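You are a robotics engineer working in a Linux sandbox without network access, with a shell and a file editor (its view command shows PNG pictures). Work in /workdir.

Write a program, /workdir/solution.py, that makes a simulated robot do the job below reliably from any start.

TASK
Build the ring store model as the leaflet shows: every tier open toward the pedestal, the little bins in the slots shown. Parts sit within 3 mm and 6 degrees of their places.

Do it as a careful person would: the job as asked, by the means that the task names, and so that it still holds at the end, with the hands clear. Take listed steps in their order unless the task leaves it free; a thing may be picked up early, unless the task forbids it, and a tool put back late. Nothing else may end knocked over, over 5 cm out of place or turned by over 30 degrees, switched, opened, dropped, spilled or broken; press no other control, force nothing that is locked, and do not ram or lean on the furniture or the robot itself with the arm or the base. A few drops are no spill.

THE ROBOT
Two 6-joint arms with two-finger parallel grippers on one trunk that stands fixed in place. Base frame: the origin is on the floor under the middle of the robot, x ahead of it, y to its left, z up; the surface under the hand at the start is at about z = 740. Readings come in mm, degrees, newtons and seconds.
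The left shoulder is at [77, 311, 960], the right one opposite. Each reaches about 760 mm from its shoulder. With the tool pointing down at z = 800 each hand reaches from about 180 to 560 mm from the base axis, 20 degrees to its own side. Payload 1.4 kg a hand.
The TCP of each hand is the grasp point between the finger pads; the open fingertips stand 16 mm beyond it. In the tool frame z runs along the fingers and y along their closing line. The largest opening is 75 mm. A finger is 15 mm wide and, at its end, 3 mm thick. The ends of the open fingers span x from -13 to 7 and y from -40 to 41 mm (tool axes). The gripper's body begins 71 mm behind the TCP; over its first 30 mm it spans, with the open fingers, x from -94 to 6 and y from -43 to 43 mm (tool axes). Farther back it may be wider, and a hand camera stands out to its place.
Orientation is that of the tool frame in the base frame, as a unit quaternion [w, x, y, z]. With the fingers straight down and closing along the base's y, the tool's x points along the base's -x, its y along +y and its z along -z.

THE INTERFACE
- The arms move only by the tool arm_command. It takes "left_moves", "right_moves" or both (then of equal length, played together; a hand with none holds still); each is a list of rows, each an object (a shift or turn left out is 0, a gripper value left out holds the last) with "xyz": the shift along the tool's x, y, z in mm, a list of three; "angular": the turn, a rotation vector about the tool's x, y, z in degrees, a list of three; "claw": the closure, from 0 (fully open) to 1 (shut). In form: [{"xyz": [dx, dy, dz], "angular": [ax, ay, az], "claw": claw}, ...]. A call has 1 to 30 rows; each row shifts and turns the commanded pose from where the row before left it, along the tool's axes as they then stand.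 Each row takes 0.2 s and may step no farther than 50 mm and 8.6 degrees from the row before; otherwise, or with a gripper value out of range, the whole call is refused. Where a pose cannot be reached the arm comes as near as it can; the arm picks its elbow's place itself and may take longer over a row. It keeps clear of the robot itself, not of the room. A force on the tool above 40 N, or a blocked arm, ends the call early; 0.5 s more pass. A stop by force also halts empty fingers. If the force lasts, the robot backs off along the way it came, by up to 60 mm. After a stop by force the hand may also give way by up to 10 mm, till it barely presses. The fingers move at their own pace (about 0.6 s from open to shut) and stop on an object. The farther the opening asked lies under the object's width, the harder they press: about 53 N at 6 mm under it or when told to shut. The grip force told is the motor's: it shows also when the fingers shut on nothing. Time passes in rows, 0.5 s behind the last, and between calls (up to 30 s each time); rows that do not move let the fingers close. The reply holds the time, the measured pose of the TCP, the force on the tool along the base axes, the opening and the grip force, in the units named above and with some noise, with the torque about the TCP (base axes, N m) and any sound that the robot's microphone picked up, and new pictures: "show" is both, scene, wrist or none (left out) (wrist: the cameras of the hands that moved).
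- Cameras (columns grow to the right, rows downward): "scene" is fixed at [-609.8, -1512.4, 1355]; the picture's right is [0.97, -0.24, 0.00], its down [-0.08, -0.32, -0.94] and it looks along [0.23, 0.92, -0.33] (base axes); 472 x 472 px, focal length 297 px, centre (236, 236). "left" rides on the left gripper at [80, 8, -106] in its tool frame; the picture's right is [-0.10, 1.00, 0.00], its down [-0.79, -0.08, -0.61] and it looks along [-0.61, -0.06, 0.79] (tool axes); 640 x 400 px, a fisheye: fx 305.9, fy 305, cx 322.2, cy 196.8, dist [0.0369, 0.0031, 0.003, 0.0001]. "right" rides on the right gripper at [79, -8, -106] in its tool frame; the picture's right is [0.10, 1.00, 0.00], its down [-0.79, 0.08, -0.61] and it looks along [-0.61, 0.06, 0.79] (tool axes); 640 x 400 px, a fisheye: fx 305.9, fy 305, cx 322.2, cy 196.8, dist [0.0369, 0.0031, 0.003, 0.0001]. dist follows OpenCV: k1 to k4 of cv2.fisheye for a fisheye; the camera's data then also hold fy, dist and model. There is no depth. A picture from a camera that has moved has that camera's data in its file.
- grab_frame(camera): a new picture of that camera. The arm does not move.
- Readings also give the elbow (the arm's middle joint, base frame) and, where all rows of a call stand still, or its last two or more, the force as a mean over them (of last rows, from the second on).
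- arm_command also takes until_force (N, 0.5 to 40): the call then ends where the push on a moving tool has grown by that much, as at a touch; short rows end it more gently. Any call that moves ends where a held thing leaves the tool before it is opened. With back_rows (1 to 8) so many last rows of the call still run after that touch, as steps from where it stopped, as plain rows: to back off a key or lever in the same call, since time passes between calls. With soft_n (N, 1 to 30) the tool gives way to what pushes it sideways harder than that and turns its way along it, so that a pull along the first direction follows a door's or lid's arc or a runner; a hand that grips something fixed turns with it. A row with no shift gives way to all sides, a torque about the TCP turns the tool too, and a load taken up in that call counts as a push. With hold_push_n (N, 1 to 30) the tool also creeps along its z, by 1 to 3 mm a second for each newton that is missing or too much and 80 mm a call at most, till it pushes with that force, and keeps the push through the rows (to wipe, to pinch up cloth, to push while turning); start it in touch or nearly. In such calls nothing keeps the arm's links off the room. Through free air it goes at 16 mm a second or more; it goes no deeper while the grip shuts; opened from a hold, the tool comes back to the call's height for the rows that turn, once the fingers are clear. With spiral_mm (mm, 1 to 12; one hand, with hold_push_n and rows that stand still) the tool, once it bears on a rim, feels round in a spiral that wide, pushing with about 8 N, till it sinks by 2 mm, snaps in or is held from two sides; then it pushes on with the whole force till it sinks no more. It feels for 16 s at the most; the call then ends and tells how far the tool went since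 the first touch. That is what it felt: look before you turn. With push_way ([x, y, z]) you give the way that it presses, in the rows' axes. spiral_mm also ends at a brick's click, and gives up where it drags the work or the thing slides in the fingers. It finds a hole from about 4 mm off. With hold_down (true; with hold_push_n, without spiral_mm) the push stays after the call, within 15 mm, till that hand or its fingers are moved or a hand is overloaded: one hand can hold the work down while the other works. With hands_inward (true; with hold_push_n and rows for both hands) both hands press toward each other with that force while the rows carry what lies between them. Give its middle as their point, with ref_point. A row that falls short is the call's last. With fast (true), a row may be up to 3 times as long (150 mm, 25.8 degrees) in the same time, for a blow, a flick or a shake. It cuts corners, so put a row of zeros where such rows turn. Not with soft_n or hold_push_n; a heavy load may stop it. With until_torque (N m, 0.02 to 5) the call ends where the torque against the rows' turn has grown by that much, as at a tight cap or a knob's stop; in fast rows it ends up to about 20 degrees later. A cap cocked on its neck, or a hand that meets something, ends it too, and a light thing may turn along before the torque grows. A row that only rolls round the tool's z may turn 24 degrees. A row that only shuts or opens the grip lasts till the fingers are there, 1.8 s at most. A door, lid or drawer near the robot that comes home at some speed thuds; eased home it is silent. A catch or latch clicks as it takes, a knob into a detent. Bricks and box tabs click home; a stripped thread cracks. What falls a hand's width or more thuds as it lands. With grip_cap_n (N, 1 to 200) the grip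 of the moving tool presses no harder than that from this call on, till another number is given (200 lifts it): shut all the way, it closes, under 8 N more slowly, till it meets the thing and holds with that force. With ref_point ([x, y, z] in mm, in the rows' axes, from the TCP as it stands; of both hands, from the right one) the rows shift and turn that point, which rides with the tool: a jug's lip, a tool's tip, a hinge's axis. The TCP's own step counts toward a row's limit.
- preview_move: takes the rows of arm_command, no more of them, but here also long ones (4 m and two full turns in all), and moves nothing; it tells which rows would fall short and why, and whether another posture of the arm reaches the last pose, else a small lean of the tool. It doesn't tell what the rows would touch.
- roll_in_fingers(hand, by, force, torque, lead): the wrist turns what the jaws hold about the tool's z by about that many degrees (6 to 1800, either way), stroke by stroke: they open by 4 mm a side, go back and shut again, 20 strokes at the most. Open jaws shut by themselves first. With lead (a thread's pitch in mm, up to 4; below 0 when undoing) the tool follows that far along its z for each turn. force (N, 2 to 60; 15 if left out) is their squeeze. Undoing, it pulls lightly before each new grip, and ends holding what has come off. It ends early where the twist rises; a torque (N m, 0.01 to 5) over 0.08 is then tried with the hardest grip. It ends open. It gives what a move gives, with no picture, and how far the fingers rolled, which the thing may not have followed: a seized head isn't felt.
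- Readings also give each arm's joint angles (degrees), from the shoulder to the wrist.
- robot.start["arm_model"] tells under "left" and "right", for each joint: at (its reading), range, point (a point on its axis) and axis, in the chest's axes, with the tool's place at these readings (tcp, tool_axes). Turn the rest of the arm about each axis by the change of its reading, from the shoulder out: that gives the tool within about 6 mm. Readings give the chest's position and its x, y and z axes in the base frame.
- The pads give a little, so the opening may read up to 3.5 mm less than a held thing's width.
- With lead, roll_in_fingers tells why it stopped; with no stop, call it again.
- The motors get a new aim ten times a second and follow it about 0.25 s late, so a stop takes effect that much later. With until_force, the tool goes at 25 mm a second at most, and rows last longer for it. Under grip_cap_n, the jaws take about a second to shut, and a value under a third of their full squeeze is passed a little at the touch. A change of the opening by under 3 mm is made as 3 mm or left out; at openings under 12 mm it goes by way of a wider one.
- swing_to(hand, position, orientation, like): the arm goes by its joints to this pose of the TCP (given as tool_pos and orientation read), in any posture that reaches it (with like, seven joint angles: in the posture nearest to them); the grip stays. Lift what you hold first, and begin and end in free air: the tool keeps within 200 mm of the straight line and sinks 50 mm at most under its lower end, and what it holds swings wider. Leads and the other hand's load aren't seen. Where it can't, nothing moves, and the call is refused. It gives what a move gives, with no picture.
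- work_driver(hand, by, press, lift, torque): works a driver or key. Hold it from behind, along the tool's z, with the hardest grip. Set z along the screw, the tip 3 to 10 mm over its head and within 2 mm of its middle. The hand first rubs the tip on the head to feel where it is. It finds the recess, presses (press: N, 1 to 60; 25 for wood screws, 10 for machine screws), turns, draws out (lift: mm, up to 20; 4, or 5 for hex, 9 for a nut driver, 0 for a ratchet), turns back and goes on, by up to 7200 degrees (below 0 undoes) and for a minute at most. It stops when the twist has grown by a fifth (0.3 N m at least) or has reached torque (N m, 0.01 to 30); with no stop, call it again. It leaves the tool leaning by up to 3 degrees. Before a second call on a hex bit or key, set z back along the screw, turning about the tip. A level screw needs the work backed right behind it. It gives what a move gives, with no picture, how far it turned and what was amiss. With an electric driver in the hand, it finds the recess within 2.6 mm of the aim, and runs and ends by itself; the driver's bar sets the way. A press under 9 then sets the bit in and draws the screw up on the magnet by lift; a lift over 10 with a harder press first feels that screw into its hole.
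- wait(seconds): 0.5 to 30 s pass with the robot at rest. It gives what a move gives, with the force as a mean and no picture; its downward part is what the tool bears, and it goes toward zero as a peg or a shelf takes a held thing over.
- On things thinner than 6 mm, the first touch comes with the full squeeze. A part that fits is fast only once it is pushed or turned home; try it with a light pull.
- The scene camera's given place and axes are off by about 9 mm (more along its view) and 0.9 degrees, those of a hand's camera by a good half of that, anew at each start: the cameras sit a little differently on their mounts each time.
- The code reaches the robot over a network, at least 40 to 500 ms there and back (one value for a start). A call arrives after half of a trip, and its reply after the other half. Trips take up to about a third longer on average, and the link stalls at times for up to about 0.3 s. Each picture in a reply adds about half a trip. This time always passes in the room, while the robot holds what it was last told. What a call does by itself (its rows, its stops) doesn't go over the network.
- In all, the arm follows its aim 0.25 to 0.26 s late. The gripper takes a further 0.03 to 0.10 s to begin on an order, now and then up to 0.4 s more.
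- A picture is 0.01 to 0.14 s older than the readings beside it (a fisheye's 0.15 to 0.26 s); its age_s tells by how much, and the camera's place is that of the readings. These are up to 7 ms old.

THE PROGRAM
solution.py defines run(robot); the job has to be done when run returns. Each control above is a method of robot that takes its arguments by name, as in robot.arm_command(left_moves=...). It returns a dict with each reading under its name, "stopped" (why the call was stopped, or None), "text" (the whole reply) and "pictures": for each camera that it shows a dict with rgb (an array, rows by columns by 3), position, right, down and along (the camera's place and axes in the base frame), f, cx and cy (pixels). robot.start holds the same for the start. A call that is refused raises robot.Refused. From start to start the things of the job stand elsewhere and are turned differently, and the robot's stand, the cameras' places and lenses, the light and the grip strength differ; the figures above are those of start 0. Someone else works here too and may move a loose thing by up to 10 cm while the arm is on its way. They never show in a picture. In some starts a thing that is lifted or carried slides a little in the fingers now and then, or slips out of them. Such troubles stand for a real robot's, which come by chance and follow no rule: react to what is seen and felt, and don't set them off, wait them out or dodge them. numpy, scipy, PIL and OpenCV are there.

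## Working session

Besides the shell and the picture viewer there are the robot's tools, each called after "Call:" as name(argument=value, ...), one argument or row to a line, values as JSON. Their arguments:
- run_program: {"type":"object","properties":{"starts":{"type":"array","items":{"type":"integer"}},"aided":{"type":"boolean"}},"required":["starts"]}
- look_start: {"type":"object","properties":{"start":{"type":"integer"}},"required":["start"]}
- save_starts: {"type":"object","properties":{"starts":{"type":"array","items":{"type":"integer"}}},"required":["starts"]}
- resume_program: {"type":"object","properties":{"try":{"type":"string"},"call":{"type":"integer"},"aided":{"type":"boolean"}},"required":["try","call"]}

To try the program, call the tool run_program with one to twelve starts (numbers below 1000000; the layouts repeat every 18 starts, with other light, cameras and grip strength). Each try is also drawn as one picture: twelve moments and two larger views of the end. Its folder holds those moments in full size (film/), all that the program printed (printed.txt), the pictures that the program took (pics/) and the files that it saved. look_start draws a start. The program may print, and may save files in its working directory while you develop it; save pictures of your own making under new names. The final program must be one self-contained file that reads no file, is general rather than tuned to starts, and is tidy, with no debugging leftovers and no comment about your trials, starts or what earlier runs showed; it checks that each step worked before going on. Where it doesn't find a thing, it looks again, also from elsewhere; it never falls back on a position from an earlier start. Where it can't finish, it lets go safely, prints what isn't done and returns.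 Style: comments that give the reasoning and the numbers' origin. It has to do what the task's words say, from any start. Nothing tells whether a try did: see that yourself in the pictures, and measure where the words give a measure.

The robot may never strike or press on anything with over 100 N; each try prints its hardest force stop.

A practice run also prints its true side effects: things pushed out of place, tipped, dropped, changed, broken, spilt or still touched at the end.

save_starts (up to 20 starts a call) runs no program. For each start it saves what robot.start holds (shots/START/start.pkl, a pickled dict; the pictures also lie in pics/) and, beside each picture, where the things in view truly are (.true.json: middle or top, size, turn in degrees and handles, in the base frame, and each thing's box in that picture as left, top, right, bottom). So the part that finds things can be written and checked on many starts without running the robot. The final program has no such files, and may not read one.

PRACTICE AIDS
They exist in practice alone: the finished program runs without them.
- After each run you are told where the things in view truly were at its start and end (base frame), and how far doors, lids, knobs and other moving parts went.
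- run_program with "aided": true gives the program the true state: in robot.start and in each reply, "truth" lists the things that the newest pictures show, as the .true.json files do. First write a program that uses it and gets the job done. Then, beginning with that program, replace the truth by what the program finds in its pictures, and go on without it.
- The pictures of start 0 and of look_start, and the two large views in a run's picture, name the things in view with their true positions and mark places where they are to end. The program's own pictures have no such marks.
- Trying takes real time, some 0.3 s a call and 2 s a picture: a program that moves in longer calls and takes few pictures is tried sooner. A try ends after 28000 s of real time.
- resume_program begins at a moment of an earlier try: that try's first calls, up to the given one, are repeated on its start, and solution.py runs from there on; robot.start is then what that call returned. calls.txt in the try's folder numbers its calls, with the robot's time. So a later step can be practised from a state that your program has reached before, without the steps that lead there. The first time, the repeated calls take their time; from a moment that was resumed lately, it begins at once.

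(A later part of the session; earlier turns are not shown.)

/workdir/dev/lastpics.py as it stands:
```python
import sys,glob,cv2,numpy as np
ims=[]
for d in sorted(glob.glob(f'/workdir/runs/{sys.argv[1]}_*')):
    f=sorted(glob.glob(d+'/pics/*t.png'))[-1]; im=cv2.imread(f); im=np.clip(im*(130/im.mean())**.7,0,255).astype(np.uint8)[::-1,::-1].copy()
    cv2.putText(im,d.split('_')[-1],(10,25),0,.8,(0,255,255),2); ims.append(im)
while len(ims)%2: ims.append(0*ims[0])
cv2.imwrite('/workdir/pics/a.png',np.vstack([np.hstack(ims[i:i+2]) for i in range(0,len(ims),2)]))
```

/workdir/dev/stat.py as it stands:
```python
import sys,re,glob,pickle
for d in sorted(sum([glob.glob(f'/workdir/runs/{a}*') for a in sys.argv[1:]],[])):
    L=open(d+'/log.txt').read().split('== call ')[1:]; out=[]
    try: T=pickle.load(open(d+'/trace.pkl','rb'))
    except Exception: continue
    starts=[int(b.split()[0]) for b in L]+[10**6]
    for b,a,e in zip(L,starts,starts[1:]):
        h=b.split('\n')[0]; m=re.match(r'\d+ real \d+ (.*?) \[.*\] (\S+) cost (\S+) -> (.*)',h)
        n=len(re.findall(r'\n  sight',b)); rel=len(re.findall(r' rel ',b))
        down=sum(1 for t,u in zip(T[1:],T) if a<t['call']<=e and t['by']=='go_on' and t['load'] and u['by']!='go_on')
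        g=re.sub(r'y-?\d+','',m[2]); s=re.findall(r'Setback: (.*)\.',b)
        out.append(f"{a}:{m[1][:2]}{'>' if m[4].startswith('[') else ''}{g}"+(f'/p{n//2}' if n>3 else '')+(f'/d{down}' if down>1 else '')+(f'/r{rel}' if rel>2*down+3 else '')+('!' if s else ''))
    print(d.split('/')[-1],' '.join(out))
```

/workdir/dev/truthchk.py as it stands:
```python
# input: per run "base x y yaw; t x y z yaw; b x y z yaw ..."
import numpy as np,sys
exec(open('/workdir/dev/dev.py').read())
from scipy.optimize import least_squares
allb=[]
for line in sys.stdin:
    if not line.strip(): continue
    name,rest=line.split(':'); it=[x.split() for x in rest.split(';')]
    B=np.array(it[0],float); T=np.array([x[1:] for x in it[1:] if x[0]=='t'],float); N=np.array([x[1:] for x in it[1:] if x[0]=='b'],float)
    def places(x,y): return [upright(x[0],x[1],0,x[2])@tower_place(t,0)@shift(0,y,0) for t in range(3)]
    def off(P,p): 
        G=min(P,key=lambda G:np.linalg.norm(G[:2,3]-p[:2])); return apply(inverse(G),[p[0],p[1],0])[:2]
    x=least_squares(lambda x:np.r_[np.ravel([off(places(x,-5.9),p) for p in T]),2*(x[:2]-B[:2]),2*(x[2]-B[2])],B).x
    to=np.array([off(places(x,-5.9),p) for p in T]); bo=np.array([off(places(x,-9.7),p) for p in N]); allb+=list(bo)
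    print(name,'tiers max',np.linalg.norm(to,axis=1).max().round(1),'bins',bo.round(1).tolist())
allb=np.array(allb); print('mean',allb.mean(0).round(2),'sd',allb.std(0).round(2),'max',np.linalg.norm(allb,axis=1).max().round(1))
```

```bash
cd /workdir && python dev/stat.py 049 && python dev/truthchk.py <<'EOF'
74: 417 -162 -179; t 499 -204; t 418 -231; t 337 -206; t 337 -206; t 337 -206; t 499 -204; t 418 -230; t 499 -204; t 418 -231; b 418 -228; b 498 -201; b 417 -226; b 338 -202; b 338 -202; b 340 -202
75: 445 -10 -90; t 488 -91; t 488 -91; t 488 71; t 514 -10; t 488 71; t 514 -10; b 486 -89; b 510 -9; b 485 -89; b 485 -90; b 485 69; b 509 -9
76: 441 -156 -94; t 478 -239; t 479 -239; t 490 -78; t 490 -78; t 509 -160; t 510 -160; b 506 -159; b 477 -237; b 475 -237; b 506 -160; b 487 -80; b 475 -237
77: 404 -174 -89; t 449 -254; t 448 -254; t 473 -173; t 473 -173; t 446 -92; t 446 -92; b 442 -93; b 447 -251; b 469 -172; b 446 -252; b 469 -172
78: 473 -31 -77; t 497 57; t 540 -15; t 534 -100; t 497 58; t 533 -100; t 540 -16; b 495 55; b 531 -98; b 530 -98; b 531 -99; b 538 -16
79: 395 -10 -90; t 438 -91; t 464 -10; t 438 71; t 438 71; b 461 -10; b 436 -89; b 459 -10; b 436 69; b 434 -90; b 435 67
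EOF
python dev/lastpics.py 049; grep -n -B12 -A14 "out of reach" runs/049_start76/log.txt | cut -c1-260 | head -60
```

```text
049_start74 32:ti>Rw44p-20 46:tiRw58p10 61:tiRw58p10 79:tiRw58p-10 94:biRw16p10/d2 115:biRw16p10 133:tiRw58p-10 151:tiRw58p35/p3 178:tiRw44p20 193:biRw16p10/d2 218:biRw16p10/d2 239:tiRw58p45 259:tiLw44p40 283:ti>Lw58p10 295:tiRw58p20 311:biRw16p10 326:biRw16p15/p2/d3/r10 367:bi>Rw56p-20 379:biRw16p-5/d2 401:be>Lw9p-10 415:beRw9p10 434:siRw60p-10 458:peRw31p-10 477:fiRw18p0
049_start75 31:tiLw58p10 48:tiRw58p25 66:tiLw58p25 84:biRw16p10 99:biRw16p30 117:tiLw58p10 132:tiRw44p10 147:tiLw44p30 166:biRw16p15 185:biRw16p40 203:tiLw58p-10 217:tiLw44p30 232:ti>Lw44p40 246:tiLw58p35 265:biRw16p-5 286:bi>Rw16p5 299:biRw16p35/d2 318:bi>Rw56p25 329:biRw16p40/d3 354:beLw9p30 374:siRw60p20 393:peRw31p10 407:fiLw18p20
049_start76 32:tiRw58p10 51:tiRw58p-10 65:tiRw58p35 81:biRw16p10/d2 101:biRw16p5 118:tiRw44p20 132:tiRw44p-10 153:tiRw58p45 170:biRw16p5 185:biRw16p5 200:tiLw44p45 215:ti>Lw58p10 227:tiRw58p20 248:ti>Lw58p-10! 264:ti>Lw58p-20 276:tiRw58p10 294:biRw16p15 309:biRw16p5/d2 329:biRw16p15 344:be>Lw9p0 357:beRw9p20 375:siRw5p20 394:peRw31p10 408:fiRw18p40
049_start77 34:tiRw58p10 49:tiRw58p-10 66:tiRw44p20 85:biRw16p10/d2 103:biRw16p10 120:tiLw44p25 136:tiRw44p40 155:tiRw44p25 175:biRw16p10/d3 199:biRw16p10/d2 219:tiLw44p25 235:tiRw44p-10 252:tiRw44p20 269:biRw16p25/d2 287:biRw16p-5/d2 307:bi>Rw16p-15 320:biRw16p15 334:be>Lw9p10 347:beRw9p10/d2/r8 373:siRw60p20 389:peRw31p10 407:fiRw18p25
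049_start78 27:tiLw58p10 42:tiLw58p35 63:tiLw58p40 85:biRw16p15 101:biRw16p30 118:tiLw58p0 134:tiLw58p40 153:tiLw44p30 170:biRw16p20/d3 196:biRw16p25 209:tiLw58p-10 226:ti>Lw58p10 239:tiRw58p25 257:ti>Lw58p10 270:tiRw58p30 288:bi>Rw16p0 301:biRw16p25/d2 325:bi>Rw16p-10 336:biRw16p30 353:bi>Rw56p30 364:biRw16p35 378:beLw9p30 404:siRw60p20 421:peRw31p10 436:fiRw18p10
049_start79 31:fi>Rw18p20 43:tiLw58p10 57:tiLw58p20 73:tiLw58p25 92:biRw16p10 116:biRw16p20/d2 136:tiLw58p10 156:tiLw58p20 177:tiRw58p0 192:biRw16p10/d2 212:biRw16p20/p2/d2/r8 239:tiLw58p-10 259:ti>Lw58p-20 271:tiLw58p25 290:ti>Lw44p-10 302:tiRw58p20/p2 324:biRw16p0 339:biLw16p40 361:bi>Rw16p-15 375:biLw16p40 393:beLw9p25 411:siRw60p20 429:peRw31p10 452:fiRw18p20
74 tiers max 0.8 bins [[0.1, 1.0], [-1.2, 0.8], [1.1, -1.0], [1.5, -0.5], [1.5, -0.5], [-0.2, -1.6]]
75 tiers max 0.4 bins [[-0.3, 0.7], [-1.0, -0.1], [0.3, -0.1], [1.1, 0.5], [-0.3, -0.1], [-1.0, -1.1]]
76 tiers max 0.9 bins [[-1.1, -0.1], [-0.8, 0.9], [0.5, -0.7], [-0.1, -0.0], [0.3, 0.2], [0.5, -0.7]]
77 tiers max 0.8 bins [[-1.8, -0.0], [-1.6, 0.6], [-0.8, -0.2], [-0.3, 0.3], [-0.8, -0.2]]
78 tiers max 0.7 bins [[0.3, 0.4], [-1.0, 0.6], [-0.6, -0.3], [-0.1, 1.0], [0.0, 1.5]]
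79 tiers max 0.5 bins [[0.0, 0.9], [-0.2, 0.6], [0.0, -1.1], [0.3, 0.7], [1.8, -0.4], [1.4, -1.2]]
mean [-0.08  0.03] sd [0.89 0.74] max 1.8
122-  sight 0.62 moved [-1.5 -1.1  1.5  0.3]
123-  sight 0.64 moved [-0.3 -1.9  0.6  0.2]
124-  grip 0 57.1 17.0
125-  237 rel [10.5  6.3 46.9 -1.  -0.4 -1.1] site [-0.5 -2.1  1.2] 0.64 load 0.57 [-2.2 -3.  -0.4] f [3. 0. 3.]
126-  242 rel [-1.3  2.8 12.   0.8  0.4 -0.5] site [-0.7 -3.   1. ] 0.62 load 0.61 [-0.   0.1  0. ] f [-0. -1.  2.]
127-  244 rel [-0.9  1.1 11.6  1.1  0.2  0.1] site [-0.9 -3.   1.1] 0.63 load 0.62 [ 0.   0.  -0.1] f [ 0. -0.  2.]
128-  245 rel [-0.2  0.  -0.2 -0.1 -0.3 -0.2] site [-1.  -2.9  0.7] 0.63 load 0.63 [-0.1 -0.2  0.3] f [-2. -2.  4.]
129-  grip 74 73.9 0.0
130-  sits True [ 0.4 -0.3  0.1] [-0.3  0.2 -0.4 -0.1] site 0.63
131-== call 248 real 467 tier [256. 265.  51.] Lw58y-90p-10 cost 1.4 -> [290. 170. -30.] 
132-  sight 0.01 moved [ 0. -0.  0.  0.]
133-!! Setback: a tier is not where it was.
134:    call 256 ["left hand out of reach, approached as far as the arm can: row 18 (row 18: the arm would meet the robot's body; short by 2.0 mm and 7.0 degrees)"]
135:!! Setback: the left arm fell short: a pose was out of reach.
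136-   cand tier [229. 184. 740.  34.] 0.46 n2 1s
137-   cand tier on its left [227. 182. 740. 124.] 0.28 n2 1s
138-   cand tier on its right [225. 193. 740. -70.] 0.23 n2 1s
139-   cand tier on its front [236. 196. 740. -57.] 0.15 n3 1s
140-   cand tier on its back [ 228.  181.  740. -148.] 0.27 n2 1s
141-   cand tier upside down [ 232.  179.  740. -146.] 0.44 n2 1s
142-   cand tier [227. 183. 740.  33.] 0.48 n4 2s
143-   cand tier on its left [227. 182. 740. 124.] 0.19 n4 1s
144-   cand tier on its right [224. 177. 740. -55.] 0.16 n4 2s
145-   cand tier on its front [ 235.  175.  740. -145.] 0.17 n4 1s
146-   cand tier on its back [227. 192. 740.  34.] 0.24 n4 2s
147-   cand tier upside down [ 235.  176.  740. -147.] 0.42 n4 1s
148- seek tier 264 -> ('tier', array([227., 183., 740.,  33.]), 0.48)
149-== call 264 real 508 tier [227. 183.  33.] Lw58y-90p-20 cost 1.8 -> [290. 140. -15.] 
```

View /workdir/pics/a.png

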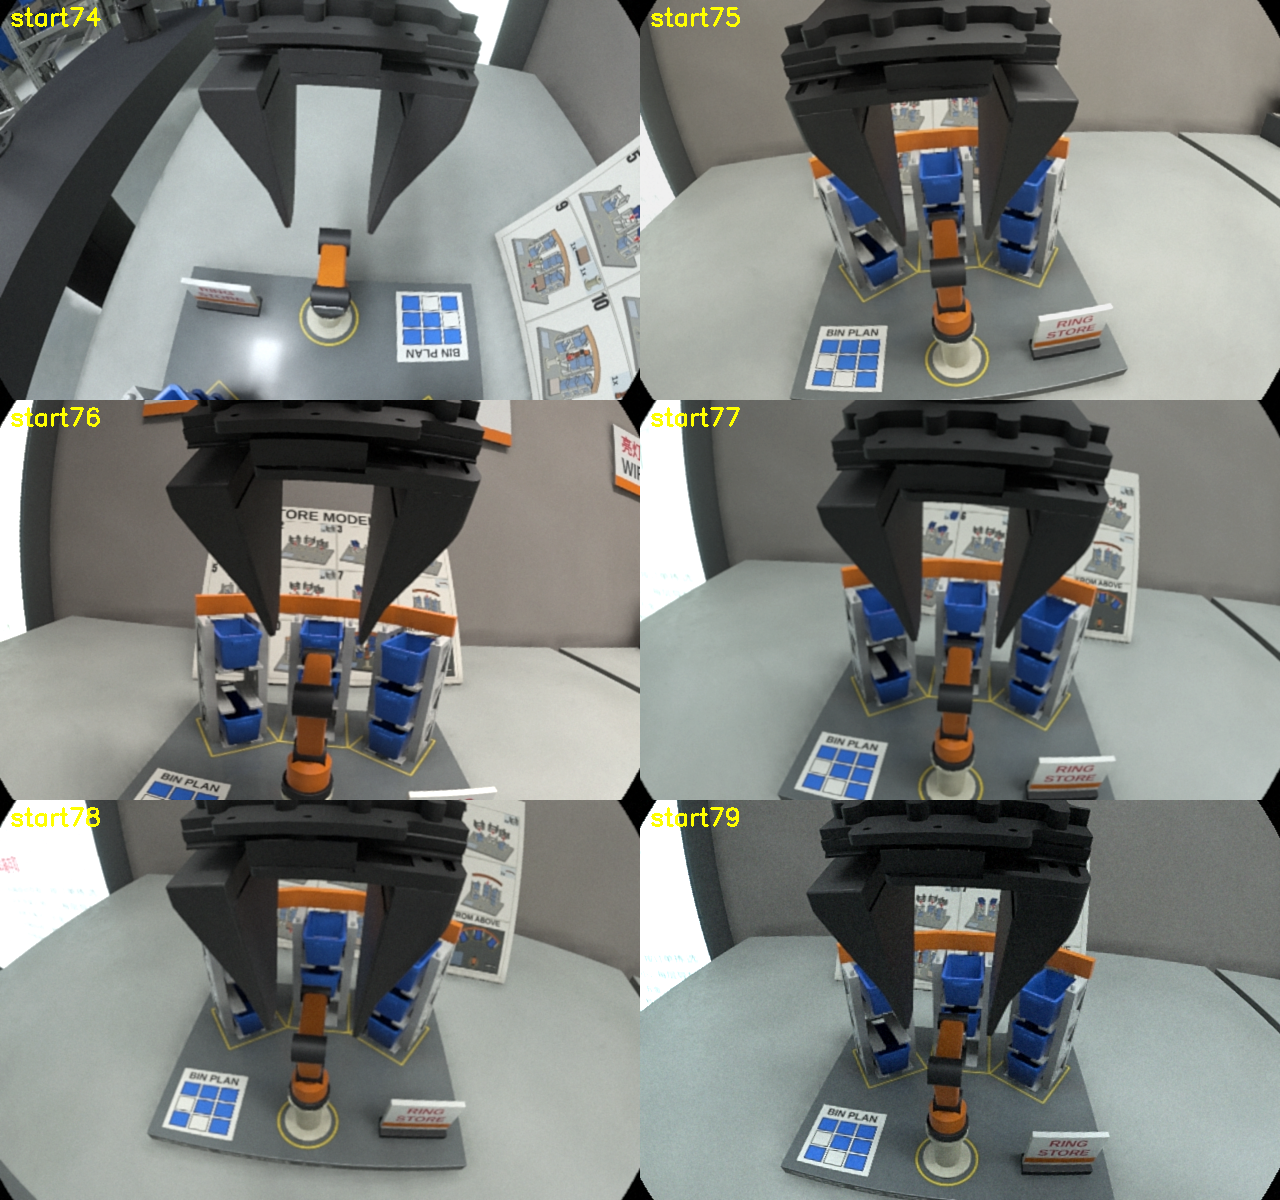

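Call:
run_program(
  starts=[80,81,82,83,84,85],
)

```text
start 80: the program ran to its end; ended at 2423 s after 717 calls; force stops 0; side effects: none; picture: runs/050_start80/film.png
truly, at the start (base frame, mm): model base middle [433.0, 30.0, 751.0], turned -89.0 degrees; rack tier middle [247.0, 243.0, 762.0], turned -87.0 degrees; rack tier middle [238.0, 57.0, 762.0], turned -95.0 degrees; rack tier middle [252.0, 473.0, 762.0], turned 95.0 degrees; model bin middle [444.0, -166.0, 755.0], turned -2.0 degrees; model bin middle [253.0, -192.0, 755.0], turned 1.0 degrees; rack tier middle [349.0, 226.0, 762.0], turned -161.0 degrees; rack tier middle [376.0, 337.0, 762.0], turned 36.0 degrees; rack tier middle [335.0, 435.0, 762.0], turned -105.0 degrees; model bin middle [289.0, -392.0, 755.0], turned 45.0 degrees; model bin middle [363.0, -236.0, 755.0], turned 107.0 degrees; rack tier middle [263.0, 347.0, 762.0], turned 83.0 degrees; rack tier middle [674.0, 263.0, 762.0], turned 71.0 degrees; rack tier middle [432.0, 480.0, 762.0], turned -38.0 degrees; model bin middle [232.0, -40.0, 755.0], turned -107.0 degrees; model bin middle [279.0, -483.0, 755.0], turned -166.0 degrees
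truly, at the end (base frame, mm): model base middle [433.0, 30.0, 751.0], turned -89.0 degrees; rack tier middle [477.0, -51.0, 815.0], turned -124.0 degrees; rack tier middle [494.0, 162.0, 787.0], turned 2.0 degrees; rack tier middle [498.0, 115.0, 786.0], turned 12.0 degrees; model bin middle [474.0, -49.0, 772.0], turned -124.0 degrees; model bin middle [435.0, 186.0, 776.0], turned -103.0 degrees; rack tier middle [440.0, 185.0, 780.0], turned 88.0 degrees; rack tier middle [410.0, 216.0, 774.0], turned 52.0 degrees; rack tier middle [477.0, -51.0, 776.0], turned -124.0 degrees; model bin middle [490.0, 163.0, 786.0], turned 162.0 degrees; model bin middle [475.0, -49.0, 811.0], turned 59.0 degrees; rack tier middle [382.0, 246.0, 774.0], turned 42.0 degrees; rack tier middle [478.0, -51.0, 854.0], turned -124.0 degrees; rack tier middle [507.0, 76.0, 786.0], turned 12.0 degrees; model bin middle [377.0, 44.0, 780.0], turned -55.0 degrees; model bin middle [495.0, 116.0, 783.0], turned -18.0 degrees
Setback: the tier does not show in the fingers.
Setback: the beam does not show in the fingers.
Setback: the model does not show where it was.
Setback: the model does not show where it was.
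Setback: the model does not show where it was.
Setback: the model does not show where it was.
Setback: the model does not show where it was.
Setback: the model does not show where it was.
Setback: the model does not show where it was.
Setback: the model does not show where it was.
Setback: the model does not show where it was.
Setback: the model does not show where it was.
Setback: the model does not show where it was.
EXC Failed('a beam could not be set in')
calls 717 MB 426 real 1180 missing ['beam', 'sign', 'pedestal']

start 81: the program ran to its end; ended at 1414 s after 471 calls; force stops 0; side effects: none; picture: runs/050_start81/film.png
truly, at the start (base frame, mm): model base middle [512.0, -7.0, 751.0], turned 92.0 degrees; rack tier middle [275.0, 193.0, 762.0], turned 10.0 degrees; rack tier middle [285.0, 289.0, 762.0], turned -96.0 degrees; rack tier middle [384.0, 431.0, 762.0], turned -86.0 degrees; model bin middle [555.0, -212.0, 755.0], turned -44.0 degrees; model bin middle [384.0, -199.0, 755.0], turned 152.0 degrees; rack tier middle [317.0, 71.0, 762.0], turned 30.0 degrees; rack tier middle [387.0, 340.0, 762.0], turned 128.0 degrees; rack tier middle [276.0, 375.0, 762.0], turned -170.0 degrees; model bin middle [468.0, -502.0, 755.0], turned 78.0 degrees; model bin middle [336.0, -367.0, 755.0], turned -165.0 degrees; rack tier middle [448.0, 201.0, 762.0], turned -76.0 degrees; rack tier middle [482.0, 321.0, 762.0], turned -90.0 degrees; rack tier middle [475.0, 434.0, 762.0], turned 101.0 degrees; model bin middle [343.0, -90.0, 755.0], turned 26.0 degrees; model bin middle [661.0, -448.0, 755.0], turned 17.0 degrees
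truly, at the end (base frame, mm): model base middle [512.0, -7.0, 751.0], turned 92.0 degrees; rack tier middle [465.0, 72.0, 776.0], turned 57.0 degrees; rack tier middle [442.0, -10.0, 854.0], turned 93.0 degrees; rack tier middle [471.0, -90.0, 815.0], turned 127.0 degrees; model bin middle [448.0, -10.0, 811.0], turned -88.0 degrees; model bin middle [447.0, -11.0, 850.0], turned 91.0 degrees; rack tier middle [443.0, -10.0, 776.0], turned 93.0 degrees; rack tier middle [465.0, 72.0, 815.0], turned 57.0 degrees; rack tier middle [443.0, -10.0, 815.0], turned 93.0 degrees; model bin middle [475.0, -88.0, 850.0], turned 127.0 degrees; model bin middle [469.0, 69.0, 811.0], turned -122.0 degrees; rack tier middle [471.0, -90.0, 854.0], turned 127.0 degrees; rack tier middle [471.0, -90.0, 776.0], turned 127.0 degrees; rack tier middle [464.0, 72.0, 854.0], turned 57.0 degrees; model bin middle [469.0, 70.0, 772.0], turned 58.0 degrees; model bin middle [468.0, 69.0, 850.0], turned 59.0 degrees
calls 471 MB 418 real 882 missing []

start 82: the program ran to its end; ended at 1657 s after 517 calls; force stops 0; side effects: none; picture: runs/050_start82/film.png
truly, at the start (base frame, mm): model base middle [495.0, 10.0, 751.0], turned 175.0 degrees; rack tier middle [532.0, 324.0, 762.0], turned -15.0 degrees; rack tier middle [329.0, 381.0, 762.0], turned -157.0 degrees; rack tier middle [449.0, 425.0, 762.0], turned 12.0 degrees; model bin middle [398.0, -280.0, 755.0], turned 57.0 degrees; model bin middle [401.0, -476.0, 755.0], turned -78.0 degrees; rack tier middle [631.0, 220.0, 762.0], turned 144.0 degrees; rack tier middle [322.0, 531.0, 762.0], turned -79.0 degrees; rack tier middle [432.0, 535.0, 762.0], turned 179.0 degrees; model bin middle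 [322.0, -155.0, 755.0], turned 85.0 degrees; model bin middle [399.0, -383.0, 755.0], turned -133.0 degrees; rack tier middle [489.0, 206.0, 762.0], turned 160.0 degrees; rack tier middle [394.0, 272.0, 762.0], turned 158.0 degrees; rack tier middle [536.0, 409.0, 762.0], turned -91.0 degrees; model bin middle [607.0, -373.0, 755.0], turned -170.0 degrees; model bin middle [432.0, -179.0, 755.0], turned 57.0 degrees
truly, at the end (base frame, mm): model base middle [495.0, 10.0, 751.0], turned 175.0 degrees; rack tier middle [488.0, -59.0, 815.0], turned 175.0 degrees; rack tier middle [489.0, -59.0, 776.0], turned 175.0 degrees; rack tier middle [410.0, -27.0, 815.0], turned 140.0 degrees; model bin middle [488.0, -55.0, 811.0], turned 175.0 degrees; model bin middle [412.0, -23.0, 811.0], turned -40.0 degrees; rack tier middle [571.0, -40.0, 854.0], turned -149.0 degrees; rack tier middle [410.0, -27.0, 776.0], turned 140.0 degrees; rack tier middle [489.0, -59.0, 854.0], turned 175.0 degrees; model bin middle [571.0, -36.0, 772.0], turned 31.0 degrees; model bin middle [413.0, -23.0, 850.0], turned -40.0 degrees; rack tier middle [571.0, -40.0, 815.0], turned -149.0 degrees; rack tier middle [410.0, -27.0, 854.0], turned 141.0 degrees; rack tier middle [571.0, -40.0, 776.0], turned -150.0 degrees; model bin middle [571.0, -36.0, 850.0], turned -147.0 degrees; model bin middle [412.0, -23.0, 772.0], turned 140.0 degrees
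Setback: the left arm fell short: stopped in row 5 (left hand): the held thing left the tool; the commanded pose is now the measured one.
Setback: the tier has slipped out of the fingers.
Setback: the left arm fell short: stopped in row 5 (left hand): the held thing left the tool; the commanded pose is now the measured one.
Setback: the tier has slipped out of the fingers.
Setback: a pedestal is not where it was.
Setback: a pedestal is not where it was.
Setback: a pedestal is not where it was.
calls 517 MB 427 real 924 missing []

start 83: the program ran to its end; ended at 2818 s after 863 calls; force stops 0; side effects: none; picture: runs/050_start83/film.png
truly, at the start (base frame, mm): model base middle [485.0, -112.0, 751.0], turned 80.0 degrees; rack tier middle [406.0, 95.0, 762.0], turned -96.0 degrees; rack tier middle [374.0, 177.0, 762.0], turned -103.0 degrees; rack tier middle [398.0, 262.0, 762.0], turned -102.0 degrees; model bin middle [411.0, -318.0, 755.0], turned -88.0 degrees; model bin middle [474.0, -588.0, 755.0], turned 23.0 degrees; rack tier middle [487.0, 117.0, 762.0], turned -89.0 degrees; rack tier middle [549.0, 261.0, 762.0], turned 97.0 degrees; rack tier middle [610.0, 362.0, 762.0], turned 76.0 degrees; model bin middle [693.0, -270.0, 755.0], turned -37.0 degrees; model bin middle [493.0, -442.0, 755.0], turned 12.0 degrees; rack tier middle [648.0, 98.0, 762.0], turned -78.0 degrees; rack tier middle [565.0, 183.0, 762.0], turned 3.0 degrees; rack tier middle [450.0, 383.0, 762.0], turned 141.0 degrees; model bin middle [665.0, -118.0, 755.0], turned 150.0 degrees; model bin middle [691.0, -402.0, 755.0], turned 108.0 degrees
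truly, at the end (base frame, mm): model base middle [485.0, -112.0, 751.0], turned 81.0 degrees; rack tier middle [428.0, -184.0, 776.0], turned 115.0 degrees; rack tier middle [428.0, -184.0, 815.0], turned 115.0 degrees; rack tier middle [416.0, -100.0, 815.0], turned 81.0 degrees; model bin middle [458.0, -28.0, 772.0], turned -136.0 degrees; model bin middle [432.0, -182.0, 850.0], turned 115.0 degrees; rack tier middle [454.0, -25.0, 854.0], turned 46.0 degrees; rack tier middle [455.0, -25.0, 815.0], turned 46.0 degrees; rack tier middle [417.0, -100.0, 776.0], turned 81.0 degrees; model bin middle [457.0, -28.0, 850.0], turned -134.0 degrees; model bin middle [457.0, -27.0, 811.0], turned -136.0 degrees; rack tier middle [428.0, -184.0, 854.0], turned 115.0 degrees; rack tier middle [416.0, -100.0, 854.0], turned 81.0 degrees; rack tier middle [455.0, -25.0, 776.0], turned 46.0 degrees; model bin middle [431.0, -182.0, 772.0], turned 115.0 degrees; model bin middle [421.0, -100.0, 850.0], turned 80.0 degrees
Setback: a tier is not where it was.
Setback: a sign is not where it was.
Setback: the sign does not go home.
calls 863 MB 432 real 1584 missing []

start 84: the program ran to its end; ended at 1842 s after 497 calls; force stops 0; side effects: none; picture: runs/050_start84/film.png
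truly, at the start (base frame, mm): model base middle [471.0, -53.0, 751.0], turned -89.0 degrees; rack tier middle [277.0, 136.0, 762.0], turned -35.0 degrees; rack tier middle [280.0, 261.0, 762.0], turned -128.0 degrees; rack tier middle [277.0, 382.0, 762.0], turned -26.0 degrees; model bin middle [318.0, -350.0, 755.0], turned -1.0 degrees; model bin middle [531.0, -517.0, 755.0], turned 39.0 degrees; rack tier middle [392.0, 142.0, 762.0], turned -100.0 degrees; rack tier middle [392.0, 244.0, 762.0], turned -132.0 degrees; rack tier middle [427.0, 334.0, 762.0], turned -81.0 degrees; model bin middle [277.0, -255.0, 755.0], turned 74.0 degrees; model bin middle [421.0, -251.0, 755.0], turned 50.0 degrees; rack tier middle [479.0, 165.0, 762.0], turned -95.0 degrees; rack tier middle [370.0, 457.0, 762.0], turned 12.0 degrees; rack tier middle [735.0, 240.0, 762.0], turned -105.0 degrees; model bin middle [281.0, -15.0, 755.0], turned -93.0 degrees; model bin middle [446.0, -447.0, 755.0], turned -115.0 degrees
truly, at the end (base frame, mm): model base middle [471.0, -53.0, 751.0], turned -89.0 degrees; rack tier middle [515.0, -133.0, 854.0], turned -124.0 degrees; model bin middle [512.0, -131.0, 850.0], turned 56.0 degrees; rack tier middle [513.0, 29.0, 854.0], turned -54.0 degrees; rack tier middle [513.0, 29.0, 815.0], turned -54.0 degrees; model bin middle [510.0, 28.0, 850.0], turned -54.0 degrees; model arm middle [287.0, -141.0, 781.0], turned -77.0 degrees; model sign middle [278.0, -448.0, 764.0], turned 93.0 degrees
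Setback: the right arm fell short: stopped in row 5 (right hand): the held thing left the tool; the commanded pose is now the measured one.
Setback: the tier has slipped out of the fingers.
Setback: the left arm fell short: stopped in row 5 (left hand): the held thing left the tool; the commanded pose is now the measured one.
Setback: the tier has slipped out of the fingers.
Setback: the left arm fell short: stopped in row 6 (left hand): the held thing left the tool; the commanded pose is now the measured one.
Setback: the beam has slipped out of the fingers.
EXC Failed('a beam is nowhere to be found on the table')
calls 497 MB 395 real 925 missing ['beam', 'sign', 'pedestal']

start 85: the program ran to its end; ended at 1951 s after 608 calls; force stops 0; side effects: none; picture: runs/050_start85/film.png
truly, at the start (base frame, mm): model base middle [395.0, -60.0, 751.0], turned -90.0 degrees; rack tier middle [222.0, -53.0, 762.0], turned 2.0 degrees; rack tier middle [365.0, 288.0, 762.0], turned 173.0 degrees; rack tier middle [362.0, 379.0, 762.0], turned 26.0 degrees; model bin middle [219.0, -121.0, 755.0], turned 104.0 degrees; model bin middle [327.0, -398.0, 755.0], turned -100.0 degrees; rack tier middle [319.0, 140.0, 762.0], turned -72.0 degrees; rack tier middle [216.0, 149.0, 762.0], turned -173.0 degrees; rack tier middle [250.0, 360.0, 762.0], turned -135.0 degrees; model bin middle [358.0, -253.0, 755.0], turned -24.0 degrees; model bin middle [268.0, -582.0, 755.0], turned 100.0 degrees; rack tier middle [224.0, 43.0, 762.0], turned -63.0 degrees; rack tier middle [428.0, 172.0, 762.0], turned -15.0 degrees; rack tier middle [606.0, 210.0, 762.0], turned -172.0 degrees; model bin middle [249.0, -376.0, 755.0], turned -4.0 degrees;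 model bin middle [456.0, -436.0, 755.0], turned 75.0 degrees
truly, at the end (base frame, mm): model base middle [395.0, -60.0, 751.0], turned -90.0 degrees; rack tier middle [438.0, 21.0, 815.0], turned -55.0 degrees; rack tier middle [464.0, -60.0, 815.0], turned -89.0 degrees; rack tier middle [438.0, -141.0, 815.0], turned -125.0 degrees; model bin middle [461.0, -59.0, 850.0], turned -90.0 degrees; model bin middle [436.0, -139.0, 850.0], turned -125.0 degrees; rack tier middle [464.0, -60.0, 776.0], turned -89.0 degrees; rack tier middle [438.0, -141.0, 854.0], turned -125.0 degrees; rack tier middle [438.0, 21.0, 854.0], turned -55.0 degrees; model bin middle [460.0, -59.0, 811.0], turned -89.0 degrees; model bin middle [434.0, 19.0, 772.0], turned 125.0 degrees; rack tier middle [438.0, -141.0, 776.0], turned -125.0 degrees; rack tier middle [438.0, 21.0, 776.0], turned -55.0 degrees; rack tier middle [464.0, -60.0, 854.0], turned -89.0 degrees; model bin middle [435.0, 20.0, 850.0], turned 125.0 degrees; model bin middle [434.0, -140.0, 772.0], turned 55.0 degrees
Setback: the fingers did not get hold of the bin.
Setback: a bin is not where it was.
Setback: the left arm fell short: stopped in row 26 (left hand): the held thing left the tool; the commanded pose is now the measured one.
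Setback: the tier has slipped out of the fingers.
Setback: the right arm fell short: a pose was out of reach.
calls 608 MB 413 real 986 missing []
```

```bash
cd /workdir && python dev/stat.py 050 && awk '/^== call .* beam/{f=1} f{print; n++} n>26{exit}' runs/050_start80/log.txt | cut -c1-200; echo ------; awk '/^== call .* beam/{f=1} f{print; n++} n>50{exit}' runs/050_start84/log.txt | cut -c1-200; ls runs/050_start80/m runs/050_start84/m | tr '\n' ' '
```

```text
050_start80 27:tiLw58p10 43:tiLw58p20 58:tiLw58p25 82:biRw16p10/d2 105:biLw16p15 127:tiLw58p0 143:tiLw44p25 159:tiRw44p30 181:biRw16p15 196:biRw16p30 214:tiLw44p10 234:tiLw44p30 250:ti>Lw58p40 262:tiLw58p30! 286:tiRw58p20 302:biRw16p15/p2 320:bi>Rw16p0 333:biRw16p40/p2/d3/r11 370:bi>Lw16p-15 384:biLw16p15 401:beLw9p25! 416:beLw9p40! 439:beLw9p45! 462:be>Lw9p0 474:beLw9p40! 496:beLw9p45! 518:be>Lw9p0 530:beLw9p40! 552:beLw9p45! 574:beLw9p35! 597:be>Lw9p0 609:beLw9p40! 633:beLw9p45! 657:beLw9p35! 680:be>Lw9p0 693:beLw9p40!
050_start81 31:tiLw58p10 47:tiLw58p10 61:tiLw44p25 79:biRw16p10/d2 98:biLw16p10 113:tiLw58p10 127:tiLw58p20 141:tiLw44p25 157:biRw16p15 171:bi>Rw16p10 182:biLw16p15/d2 202:tiLw58p10 218:tiLw44p20 235:ti>Lw58p10 247:tiRw58p20 264:biRw16p15/d2 283:biRw16p15/p3/d3/r12 324:bi>Rw56p45 336:biLw16p15 351:beLw9p30 371:si>Rw60p0 383:siLw5p50/d3/r14 424:peRw31p45 441:fi>Rw18p10 454:fiRw18p36
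050_start82 27:tiLw58p10 42:tiLw58p35 57:tiLw58p40! 79:tiLw58p40 95:biRw16p10 114:bi>Rw16p10 127:biLw16p40 144:tiLw58p10! 165:tiLw58p10 184:tiLw58p35 206:tiLw58p40 223:biRw16p10 243:biRw16p20/d4 273:tiLw58p0 288:tiLw44p30 307:ti>Lw44p25 319:tiLw58p45 333:biRw16p10 350:biRw16p25 368:bi>Rw56p25/p2 383:biLw16p45 400:beLw9p30/p2 417:siRw5p25 432:peRw31p50! 442:peRw31p50! 451:peRw31p50! 460:peRw31p50 479:fi>Rw48p45/p2 496:fiLw18p-10
050_start83 35:bi>Rw37p40S 48:tiLw58p20 61:tiLw58p25 77:tiRw44p20 95:biRw16p10 109:biRw16p10 123:tiLw58p20! 134:tiLw58p20 151:tiLw44p20 170:tiRw44p25 188:biRw16p10/d4 214:biRw16p0/d2 233:tiLw44p-20 250:ti>Lw58p45/p2 269:tiRw58p20 291:ti>Lw44p25/p2 307:tiLw58p30 321:biRw16p15 338:bi>Rw16p45 352:biRw16p20 367:si>Rw60p25 378:bi>Rw37p45S 391:biLw16p25/d2 412:be>Lw9p45S 426:beLw9p25 446:siRw5p45/p3/d8/r24! 521:si>Rw5p40 536:siRw5p45/d27/r85! 744:siRw5p-30/d10/r30 821:peRw31p25 844:fiRw48p45
050_start84 31:tiRw58p10 44:tiLw58p35 68:tiLw58p40 84:biRw16p10/d2 102:biRw16p25 118:tiLw58p-10 137:tiRw44p35 156:tiLw58p40 174:biRw16p15/d2 194:biRw16p25 212:tiLw44p20 227:tiRw44p40! 264:tiLw58p45! 289:tiLw58p45 312:tiLw58p45 329:biRw16p15 349:bi>Rw16p-10 361:biRw16p30 380:bi>Rw16p-10 392:biRw16p30/d2 414:beLw9p45!
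050_start85 33:bi>Lw37p-20! 44:bi>Rw16p-15! 62:ti>Lw44p-10! 83:ti>Lw44p-30 97:tiLw58p10 116:tiRw58p10 141:tiRw58p-20 162:biRw16p10 180:biRw16p10/d3 208:tiLw58p20 228:tiLw58p30 250:ti>Lw58p10 262:tiRw58p20/p2 285:biRw16p10 304:biRw16p15 325:tiRw44p-10/p2! 354:tiRw58p0 371:ti>Lw58p-10 385:tiLw58p25 402:ti>Lw44p25 413:tiLw58p35 429:biRw16p0 447:bi>Rw56p-30 458:biRw16p15 479:bi>Rw37p-20 490:biRw16p10 507:beLw9p45 538:siRw5p30/p2 566:peRw31p10 584:fiRw48p0
== call 401 real 755 beam [553. 324. -94.] Lw9y18p25 cost 2.3 -> beam 
  sight 0.79 moved [-2.2  1.6 -0.2  0. ]
  sight 0.77 moved [ 1.3 -2.4  0.2 -0.3]
  grip 0 7.9 42.4
!! Setback: the beam does not show in the fingers.
  grip 27 26.7 0.0
  sight 0.81 moved [3.7 1.7 0.4 0.1]
== call 416 real 793 beam [567. 198. -60.] Lw9y0p40 cost 1.9 -> beam 
  sight 0.77 moved [-0.9  2.2 -0.7  0.3]
  sight 0.71 moved [ 0.9 -0.8 -0.1 -0.4]
  grip 0 8.2 40.0
!! Setback: the model does not show where it was.
  grip 27 27.1 0.1
  sight 0.81 moved [ 1.5 -0.4  0.6  0. ]
== call 439 real 830 beam [353. 471.  15.] Lw9y0p45 cost 3.0 -> beam 
  sight 0.79 moved [ 0.5  0.1  1.  -0.2]
  sight 0.69 moved [-1.6  0.4 -0.4  0.1]
  grip 0 8.2 40.7
!! Setback: the model does not show where it was.
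  grip 27 27.1 0.0
  sight 0.79 moved [ 1.1  0.4  1.  -0.1]
== call 462 real 862 beam [352. 500.   0.] Lw9y0p0 cost 3.3 -> [350. 500.   0.] 
  sight 0.89 moved [ 1.6  1.  -0.4  0.1]
  sight 0.88 moved [-0.6  0.4  1.6 -0.1]
  grip 0 8.6 22.5
  grip 27 26.7 0.1
  sight 0.89 moved [ 1.1  0.1  1.8 -0. ]
------
== call 414 real 810 beam [588. 235. -94.] Lw9y18p45 cost 3.3 -> beam 
  sight 0.71 moved [ 0.7 -0.2  0.8 -0.1]
  sight 0.73 moved [ 0.3  0.9  1.1 -0.1]
  grip 0 8.0 22.8
    call 422 ['stopped in row 6 (left hand): the held thing left the tool; the commanded pose is now the measured one']
!! Setback: the left arm fell short: stopped in row 6 (left hand): the held thing left the tool; the commanded pose is now the measured one.
!! Setback: the beam has slipped out of the fingers.
 seek beam 497 -> None
Traceback (most recent call last):
  File "<string>", line 88, in dev_run
  File "/workdir/src/60_task.py", line 488, in build
    self.attempt(move)
    ~~~~~~~~~~~~^^^^^^
  File "/workdir/src/60_task.py", line 445, in attempt
    self.find_lost()
    ~~~~~~~~~~~~~~^^
  File "/workdir/src/60_task.py", line 457, in find_lost
    raise Failed(f"a {thing.part} is nowhere to be found on the table")
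<run_path>.Failed: a beam is nowhere to be found on the table

!! EXC Failed('a beam is nowhere to be found on the table')
!! calls 497 MB 395 real 925 missing ['beam', 'sign', 'pedestal']
runs/050_start80/m: 000.jpg 027.jpg 043.jpg 058.jpg 082.jpg 105.jpg 127.jpg 143.jpg 159.jpg 181.jpg 196.jpg 214.jpg 234.jpg 250.jpg 262.jpg 286.jpg 302.jpg 320.jpg 333.jpg 370.jpg 384.jpg 401.jpg 416.jpg 439.jpg 462.jpg 474.jpg 496.jpg 518.jpg 530.jpg 552.jpg 574.jpg 597.jpg 609.jpg 633.jpg 657.jpg 680.jpg 693.jpg  runs/050_start84/m: 000.jpg 031.jpg 044.jpg 068.jpg 084.jpg 102.jpg 118.jpg 137.jpg 156.jpg 174.jpg 194.jpg 212.jpg 227.jpg 264.jpg 289.jpg 312.jpg 329.jpg 349.jpg 361.jpg 380.jpg 392.jpg 414.jpg 
```

View /workdir/runs/050_start80/m/401.jpg

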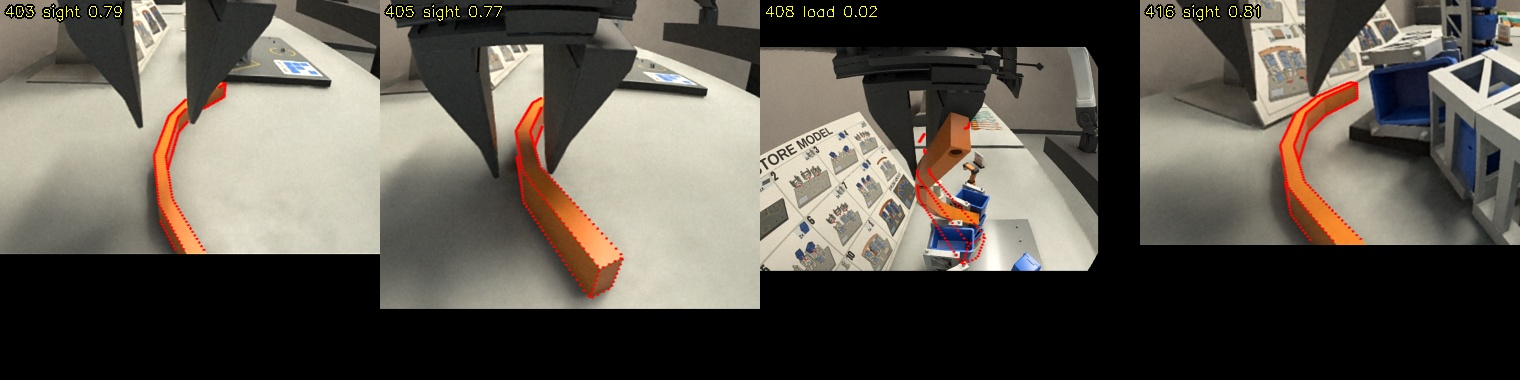

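```bash
cd /workdir && sed -n 400,417p runs/050_start80/calls.txt | cut -c1-200; ls runs/050_start80/pics | grep -v json | awk -F_ '$1>=395 && $1<=420' | tr '\n' ' '; echo; sed -n 414,428p runs/050_start84/calls.txt | cut -c1-200; ls runs/050_start84/pics | grep -v json | tail -50 | tr '\n' ' '; cat src/20_models.py | sed -n 1,165p
```

```text
400 1280.0 s arm_command
401 1283.3 s arm_command
402 1290.7 s arm_command
403 1292.2 s arm_command
404 1296.1 s arm_command
405 1298.6 s arm_command
406 1300.6 s arm_command
407 1302.1 s arm_command
408 1308.6 s arm_command
409 1310.4 s arm_command
410 1316.3 s arm_command
411 1322.8 s arm_command
412 1325.9 s arm_command
413 1327.2 s arm_command
414 1328.1 s arm_command
415 1329.2 s arm_command
416 1331.5 s arm_command
417 1335.1 s arm_command
396_right.png 397_right.png 398_right.png 402_right.png 403_right.png 404_right.png 407_right.png 408_right.png 410_right.png 414_right.png 417_right.png 418_right.png 419_right.png 
414 1450.1 s arm_command
415 1458.8 s arm_command
416 1468.3 s arm_command
417 1472.2 s arm_command
418 1475.3 s arm_command
419 1477.8 s arm_command
420 1480.3 s arm_command
421 1481.8 s arm_command
422 1484.6 s arm_command
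423 1485.5 s swing_to
424 1486.9 s arm_command
425 1488.6 s arm_command
426 1494.4 s arm_command
427 1500.3 s arm_command
428 1507.1 s arm_command
487_left.png 488_left.png 489_left.png 490_left.png 492_left.png 495_left.png 496_left.png 497_left.png 498_left.png 499_left.png 500_left.png 501_left.png 502_left.png 504_left.png 505_left.png 506_left.png 508_left.png 510_left.png 514_right.png 515_right.png 517_left.png 518_left.png 520_right.png 522_right.png 524_left.png 525_left.png 526_left.png 527_left.png 529_right.png 530_right.png 534_left.png 536_left.png 538_right.png 539_right.png 540_right.png 542_right.png 543_right.png 544_right.png 545_right.png 546_right.png 547_right.png 549_right.png 550_right.png 551_right.png 553_right.png 554_right.png 555_right.png 556_right.png 557_right.png 559_right.png 

# ---------------------------------------------------------------------------
# The kit. All sizes were measured from close-up pictures of the parts.
# Each part's origin is the middle of its underside; +y is its back.
# ---------------------------------------------------------------------------

TABLE_Z, PLATE_Z = 740.0, 754.0     # the tops of the table and of the base plate, where the base has its origin
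RING = shift(0, -72, 0)         # centre of the ring, where the pedestal stands
TOWER_ANGLES = (35, 0, -35)     # left, middle and right tower as seen from the pedestal
TOWER_RADIUS = 147.1
TIER_HEIGHT = 39.0
STUDS = [(x, y) for x in (-24.5, 24.5) for y in (-17.6, 17.6)]
BIN_IN_TIER = shift(0, -9.7, 2.5)    # as in the leaflet's view from above: flush with the rails' front
SIGN_PLACE = shift(91.65, -75.3, 0)
STICKER = (-127.5, -61.1, -100.2, -33.8)    # the BIN PLAN: left, right, bottom, top
STICKER_COLUMNS, STICKER_ROWS = (-113.5, -94.3, -75.1), (-89.0, -72.8, -56.5)
UP = np.array([0.0, 0.0, 1.0])


def tower_place(tower, level):
    return RING @ rot(2, TOWER_ANGLES[tower]) @ shift(0, TOWER_RADIUS, level * TIER_HEIGHT)


Place = namedtuple("Place", "name kind pose")


def leaflet_steps(bin_plan):
    """The leaflet's steps in their order; each is a list of places on the base for one kind of part."""
    towers, steps = ("left", "middle", "right"), []
    for level in range(3):
        for kind, wanted, within in (("tier", [True] * 3, np.eye(4)), ("bin", bin_plan[level], BIN_IN_TIER)):
            steps.append([Place(f"{kind} {level + 1} of the {towers[t]} tower", kind, tower_place(t, level) @ within)
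                          for t in range(3) if wanted[t]])
    rest = {"beam": RING @ shift(0, 164.7, 3 * TIER_HEIGHT), "sign": SIGN_PLACE, "pedestal": RING,
            "figure": raised(RING, 48.4)}
    return steps + [[Place(kind, kind, pose)] for kind, pose in rest.items()]


def loop(kind, corners, trim=0.0):
    """Printed lines round a polygon on a face that looks up."""
    pairs = zip(np.roll(corners, 1, axis=0), corners)
    return [(kind, a + trim * (b - a), b + trim * (a - b), UP) for a, b in pairs]


def base_shape():
    solids = [box(-140, 140, -110, 110, TABLE_Z - PLATE_Z, 0), apply(RING, cylinder(3, 0, 8, sides=12))]
    solids += [apply(SIGN_PLACE, cylinder(2, 0, 4.5, x, sides=12)) for x in (-20, 20)]
    prints = loop(YELLOW, apply(RING, ring(25.2, 0, sides=48)))
    for tower in range(3):
        T = tower_place(tower, 0)
        solids += [apply(T, cylinder(2, 0, 4.5, x, y, 12)) for x, y in STUDS]
        footprint = [[-33.1, -39.7, 0], [33.1, -39.7, 0], [33.1, 26.5, 0], [-33.1, 26.5, 0]]
        prints += loop(YELLOW, apply(T, footprint), 0.05)
    x0, x1, y0, y1 = STICKER
    prints += loop(STEP, np.array([[x0, y0, 0.4], [x1, y0, 0.4], [x1, y1, 0.4], [x0, y1, 0.4]]))
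    return Shape(solids, prints, 3.0)


def tier_shape():
    top = TIER_HEIGHT
    solids = [box(-20, 20, 18.2, 22.1, 15.8, 23.6), box(-20, 20, 18.1, 22.1, 0, 2.5)]
    for x, y in STUDS:
        solids.append(box(x - 4.5, x + 4.5, y - 4.5, y + 4.5, 0, top))
        solids.append(np.vstack([cylinder(2.05, top, top + 3.5, x, y, 10), ring(1.1, top + 5.1, x, y, 10)]))
    for side in (-1, 1):
        brace = [[24.5 + i * 1.2, y, z + k * 2.6] for i in (-1, 1) for k in (-1, 1)
                 for y, z in ((-13.1, 7.8), (13.1, 33.5))]
        for solid in (box(20.2, 28.8, -13.1, 13.1, top - 4.8, top), box(20.3, 28.7, -13.1, 13.1, 0, 4.2),
                      np.array(brace), box(7.2, 20, -33.9, 18.1, 0, 2.5)):
            solids.append(solid * [side, 1, 1])
    return Shape(solids, spacing=1.8)


def bin_shape():
    def rounded(a, b, z):
        return [[i * x, k * y, z] for i in (-1, 1) for k in (-1, 1) for x, y in ((a, b - 2.3), (a - 2.3, b))]
    mouth = np.array([[-15.9, -25.3, 30.2], [15.9, -25.3, 30.2], [15.9, 25.3, 30.2], [-15.9, 25.3, 30.2]])
    return Shape([np.array(rounded(14.7, 24.2, 0) + rounded(18, 27.3, 28.3)),
                  np.array(rounded(18.6, 28, 28.3) + rounded(18.6, 28, 30.2))], loop(STEP, mouth, 0.06), 1.5, blue=True)


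def beam_shape():
    """Three straight pieces over the towers' backs, and two that join them."""
    def end(angle, x):
        return apply(shift(0, -164.7, 0) @ rot(2, angle), [[x, r, z] for r in (160.2, 169.2) for z in (0, 18)])
    ends = [end(angle, x) for angle in TOWER_ANGLES for x in (-29.1, 29.1)]
    return Shape([np.vstack(pair) for pair in zip(ends, ends[1:])], spacing=2.5)


def sign_shape():
    stripe = [(STEP, [-29.8, side * 2.6, z], [29.8, side * 2.6, z], np.array([0.0, side, 0.0]))
              for side in (-1, 1) for z in (9.6, 17.9)]
    return Shape([box(-30.1, 30.1, -9.1, 9.1, 0, 4.8), box(-30.1, 30.1, -2.6, 2.6, 4.8, 47.9)], stripe, 1.5)


def pedestal_shape():
    steps = ((20, 0, 2.5), (10.8, 2.5, 44.4), (15.6, 44.4, 48.4))
    return Shape([cylinder(*step, sides=24) for step in steps] + [cylinder(2.9, 48.4, 55, sides=12)])


def figure_shape():
    """The little model arm; it reaches out along +y."""
    def roller(radius, half_width, at):
        return cylinder(radius, -half_width, half_width, *at)[:, [2, 0, 1]]

    def link(half_width, half_depth, a, b):
        across = half_depth * unit(b - a)[::-1] * [-1, 1]
        return np.array([[x, *(e + k * across)] for x in (-half_width, half_width) for e in (a, b) for k in (-1, 1)])

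    shoulder, elbow, wrist = np.array([[1.5, 26.6], [-12.2, 67.1], [24, 75.2]])
    return Shape([cylinder(15.2, 0, 6.3), cylinder(12.8, 6.3, 20.9), roller(8.9, 8, shoulder),
                  link(6.6, 5.7, shoulder, elbow), roller(7.9, 9, elbow), link(6.8, 3.2, elbow, wrist),
                  roller(5.4, 9, wrist), box(-7.5, 7.5, 19.2, 28.9, 60.4, 75)])


def leaflet_shape():
    """An A3 sheet that leans back by 30 degrees, away from the robot; its grid and dark panel show well."""
    lean = rot(1, 30) @ rot(2, -90) @ rot(0, 90)
    lines = loop(STEP, np.array([[109, 13, 0], [198, 13, 0], [198, 82, 0], [109, 82, 0]]))
    lines += [(STEP, [x, 9, 0], [x, 274, 0], UP) for x in (-101, 0, 101)]
    lines += [(STEP, [-200, y, 0], [200, y, 0], UP) for y in (98, 186)]
    prints = [(kind, apply(lean, a), apply(lean, b), lean[:3, 2]) for kind, a, b, _ in lines]
    return Shape([apply(lean, box(-212, 212, 0, 301, -1, 0))], prints, 6.0)


SHAPES = {"leaflet": leaflet_shape(), "base": base_shape(), "tier": tier_shape(), "bin": bin_shape(),
          "beam": beam_shape(), "sign": sign_shape(), "pedestal": pedestal_shape(), "figure": figure_shape()}
SYMMETRY = {"bin": 180, "sign": 180, "pedestal": 1}       # turns that make no difference

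# A part that falls may come to rest on another side; lying so, it counts as a kind of its own.
DOWN = {"on its left": (-1, 0, 0), "on its right": (1, 0, 0), "on its front": (0, -1, 0), "on its back": (0, 1, 0),
        "upside down": (0, 0, 1)}
FALLS = {"tier": list(DOWN), "bin": ["on its left", "on its back", "upside down"],
         "sign": ["on its left", "on its back"], "pedestal": ["on its back"], "figure": list(DOWN)[:4]}
Rest = namedtuple("Rest", "part pose")       # which part a kind is, and that part's pose in the kind's frame


def resting(shape, down):
    """The pose of a shape that lies on whichever face about this way down leaves its middle lowest."""
    faces = ConvexHull(shape.corners).equations
    faces = faces[faces[:, :3] @ down > 0.9]
    normal = faces[np.argmax(faces @ np.r_[shape.centre, 1]), :3]
    axis = np.cross(normal, -UP) + [1e-6, 0, 0]
    T = from_vector(np.r_[0, 0, 0, unit(axis) * np.arccos(-normal[2]) / RAD])
    lying = shape.placed(T)
    return shift(*-lying.centre[:2], -lying.low[2]) @ T


RESTS = {kind: Rest(kind, np.eye(4)) for kind in SHAPES}
RESTS.update({f"{part} {side}": Rest(part, resting(SHAPES[part], DOWN[side]))
              for part, sides in FALLS.items() for side in sides})
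SHAPES = {kind: SHAPES[rest.part].placed(rest.pose) for kind, rest in RESTS.items()}
KINDS = {part: [kind for kind, rest in RESTS.items() if rest.part == part] for part, _ in RESTS.values()}

# A finger in the tool frame as its camera shows it, in cuts from the tip up: z, camera-side x, far x, thickness.
FINGER_CUTS = np.array([[16, 5, -7.2, 3.4], [-5, 5.7, -23.7, 6.3], [-30, 8.6, -39, 12.9], [-58, 11, -70, 22.6]])


@lru_cache(maxsize=64)
def finger_shape(opening):
    cuts = [np.array([[near, 0, z], [near - 1, thick, z], [far, 0, z], [far, thick / 2, z]])
            for z, near, far, thick in FINGER_CUTS]
    return Shape([(np.vstack(pair) + [0, opening / 2, 0]) * [1, side, 1]
                  for side in (-1, 1) for pair in zip(cuts, cuts[1:])], spacing=1.5)
```

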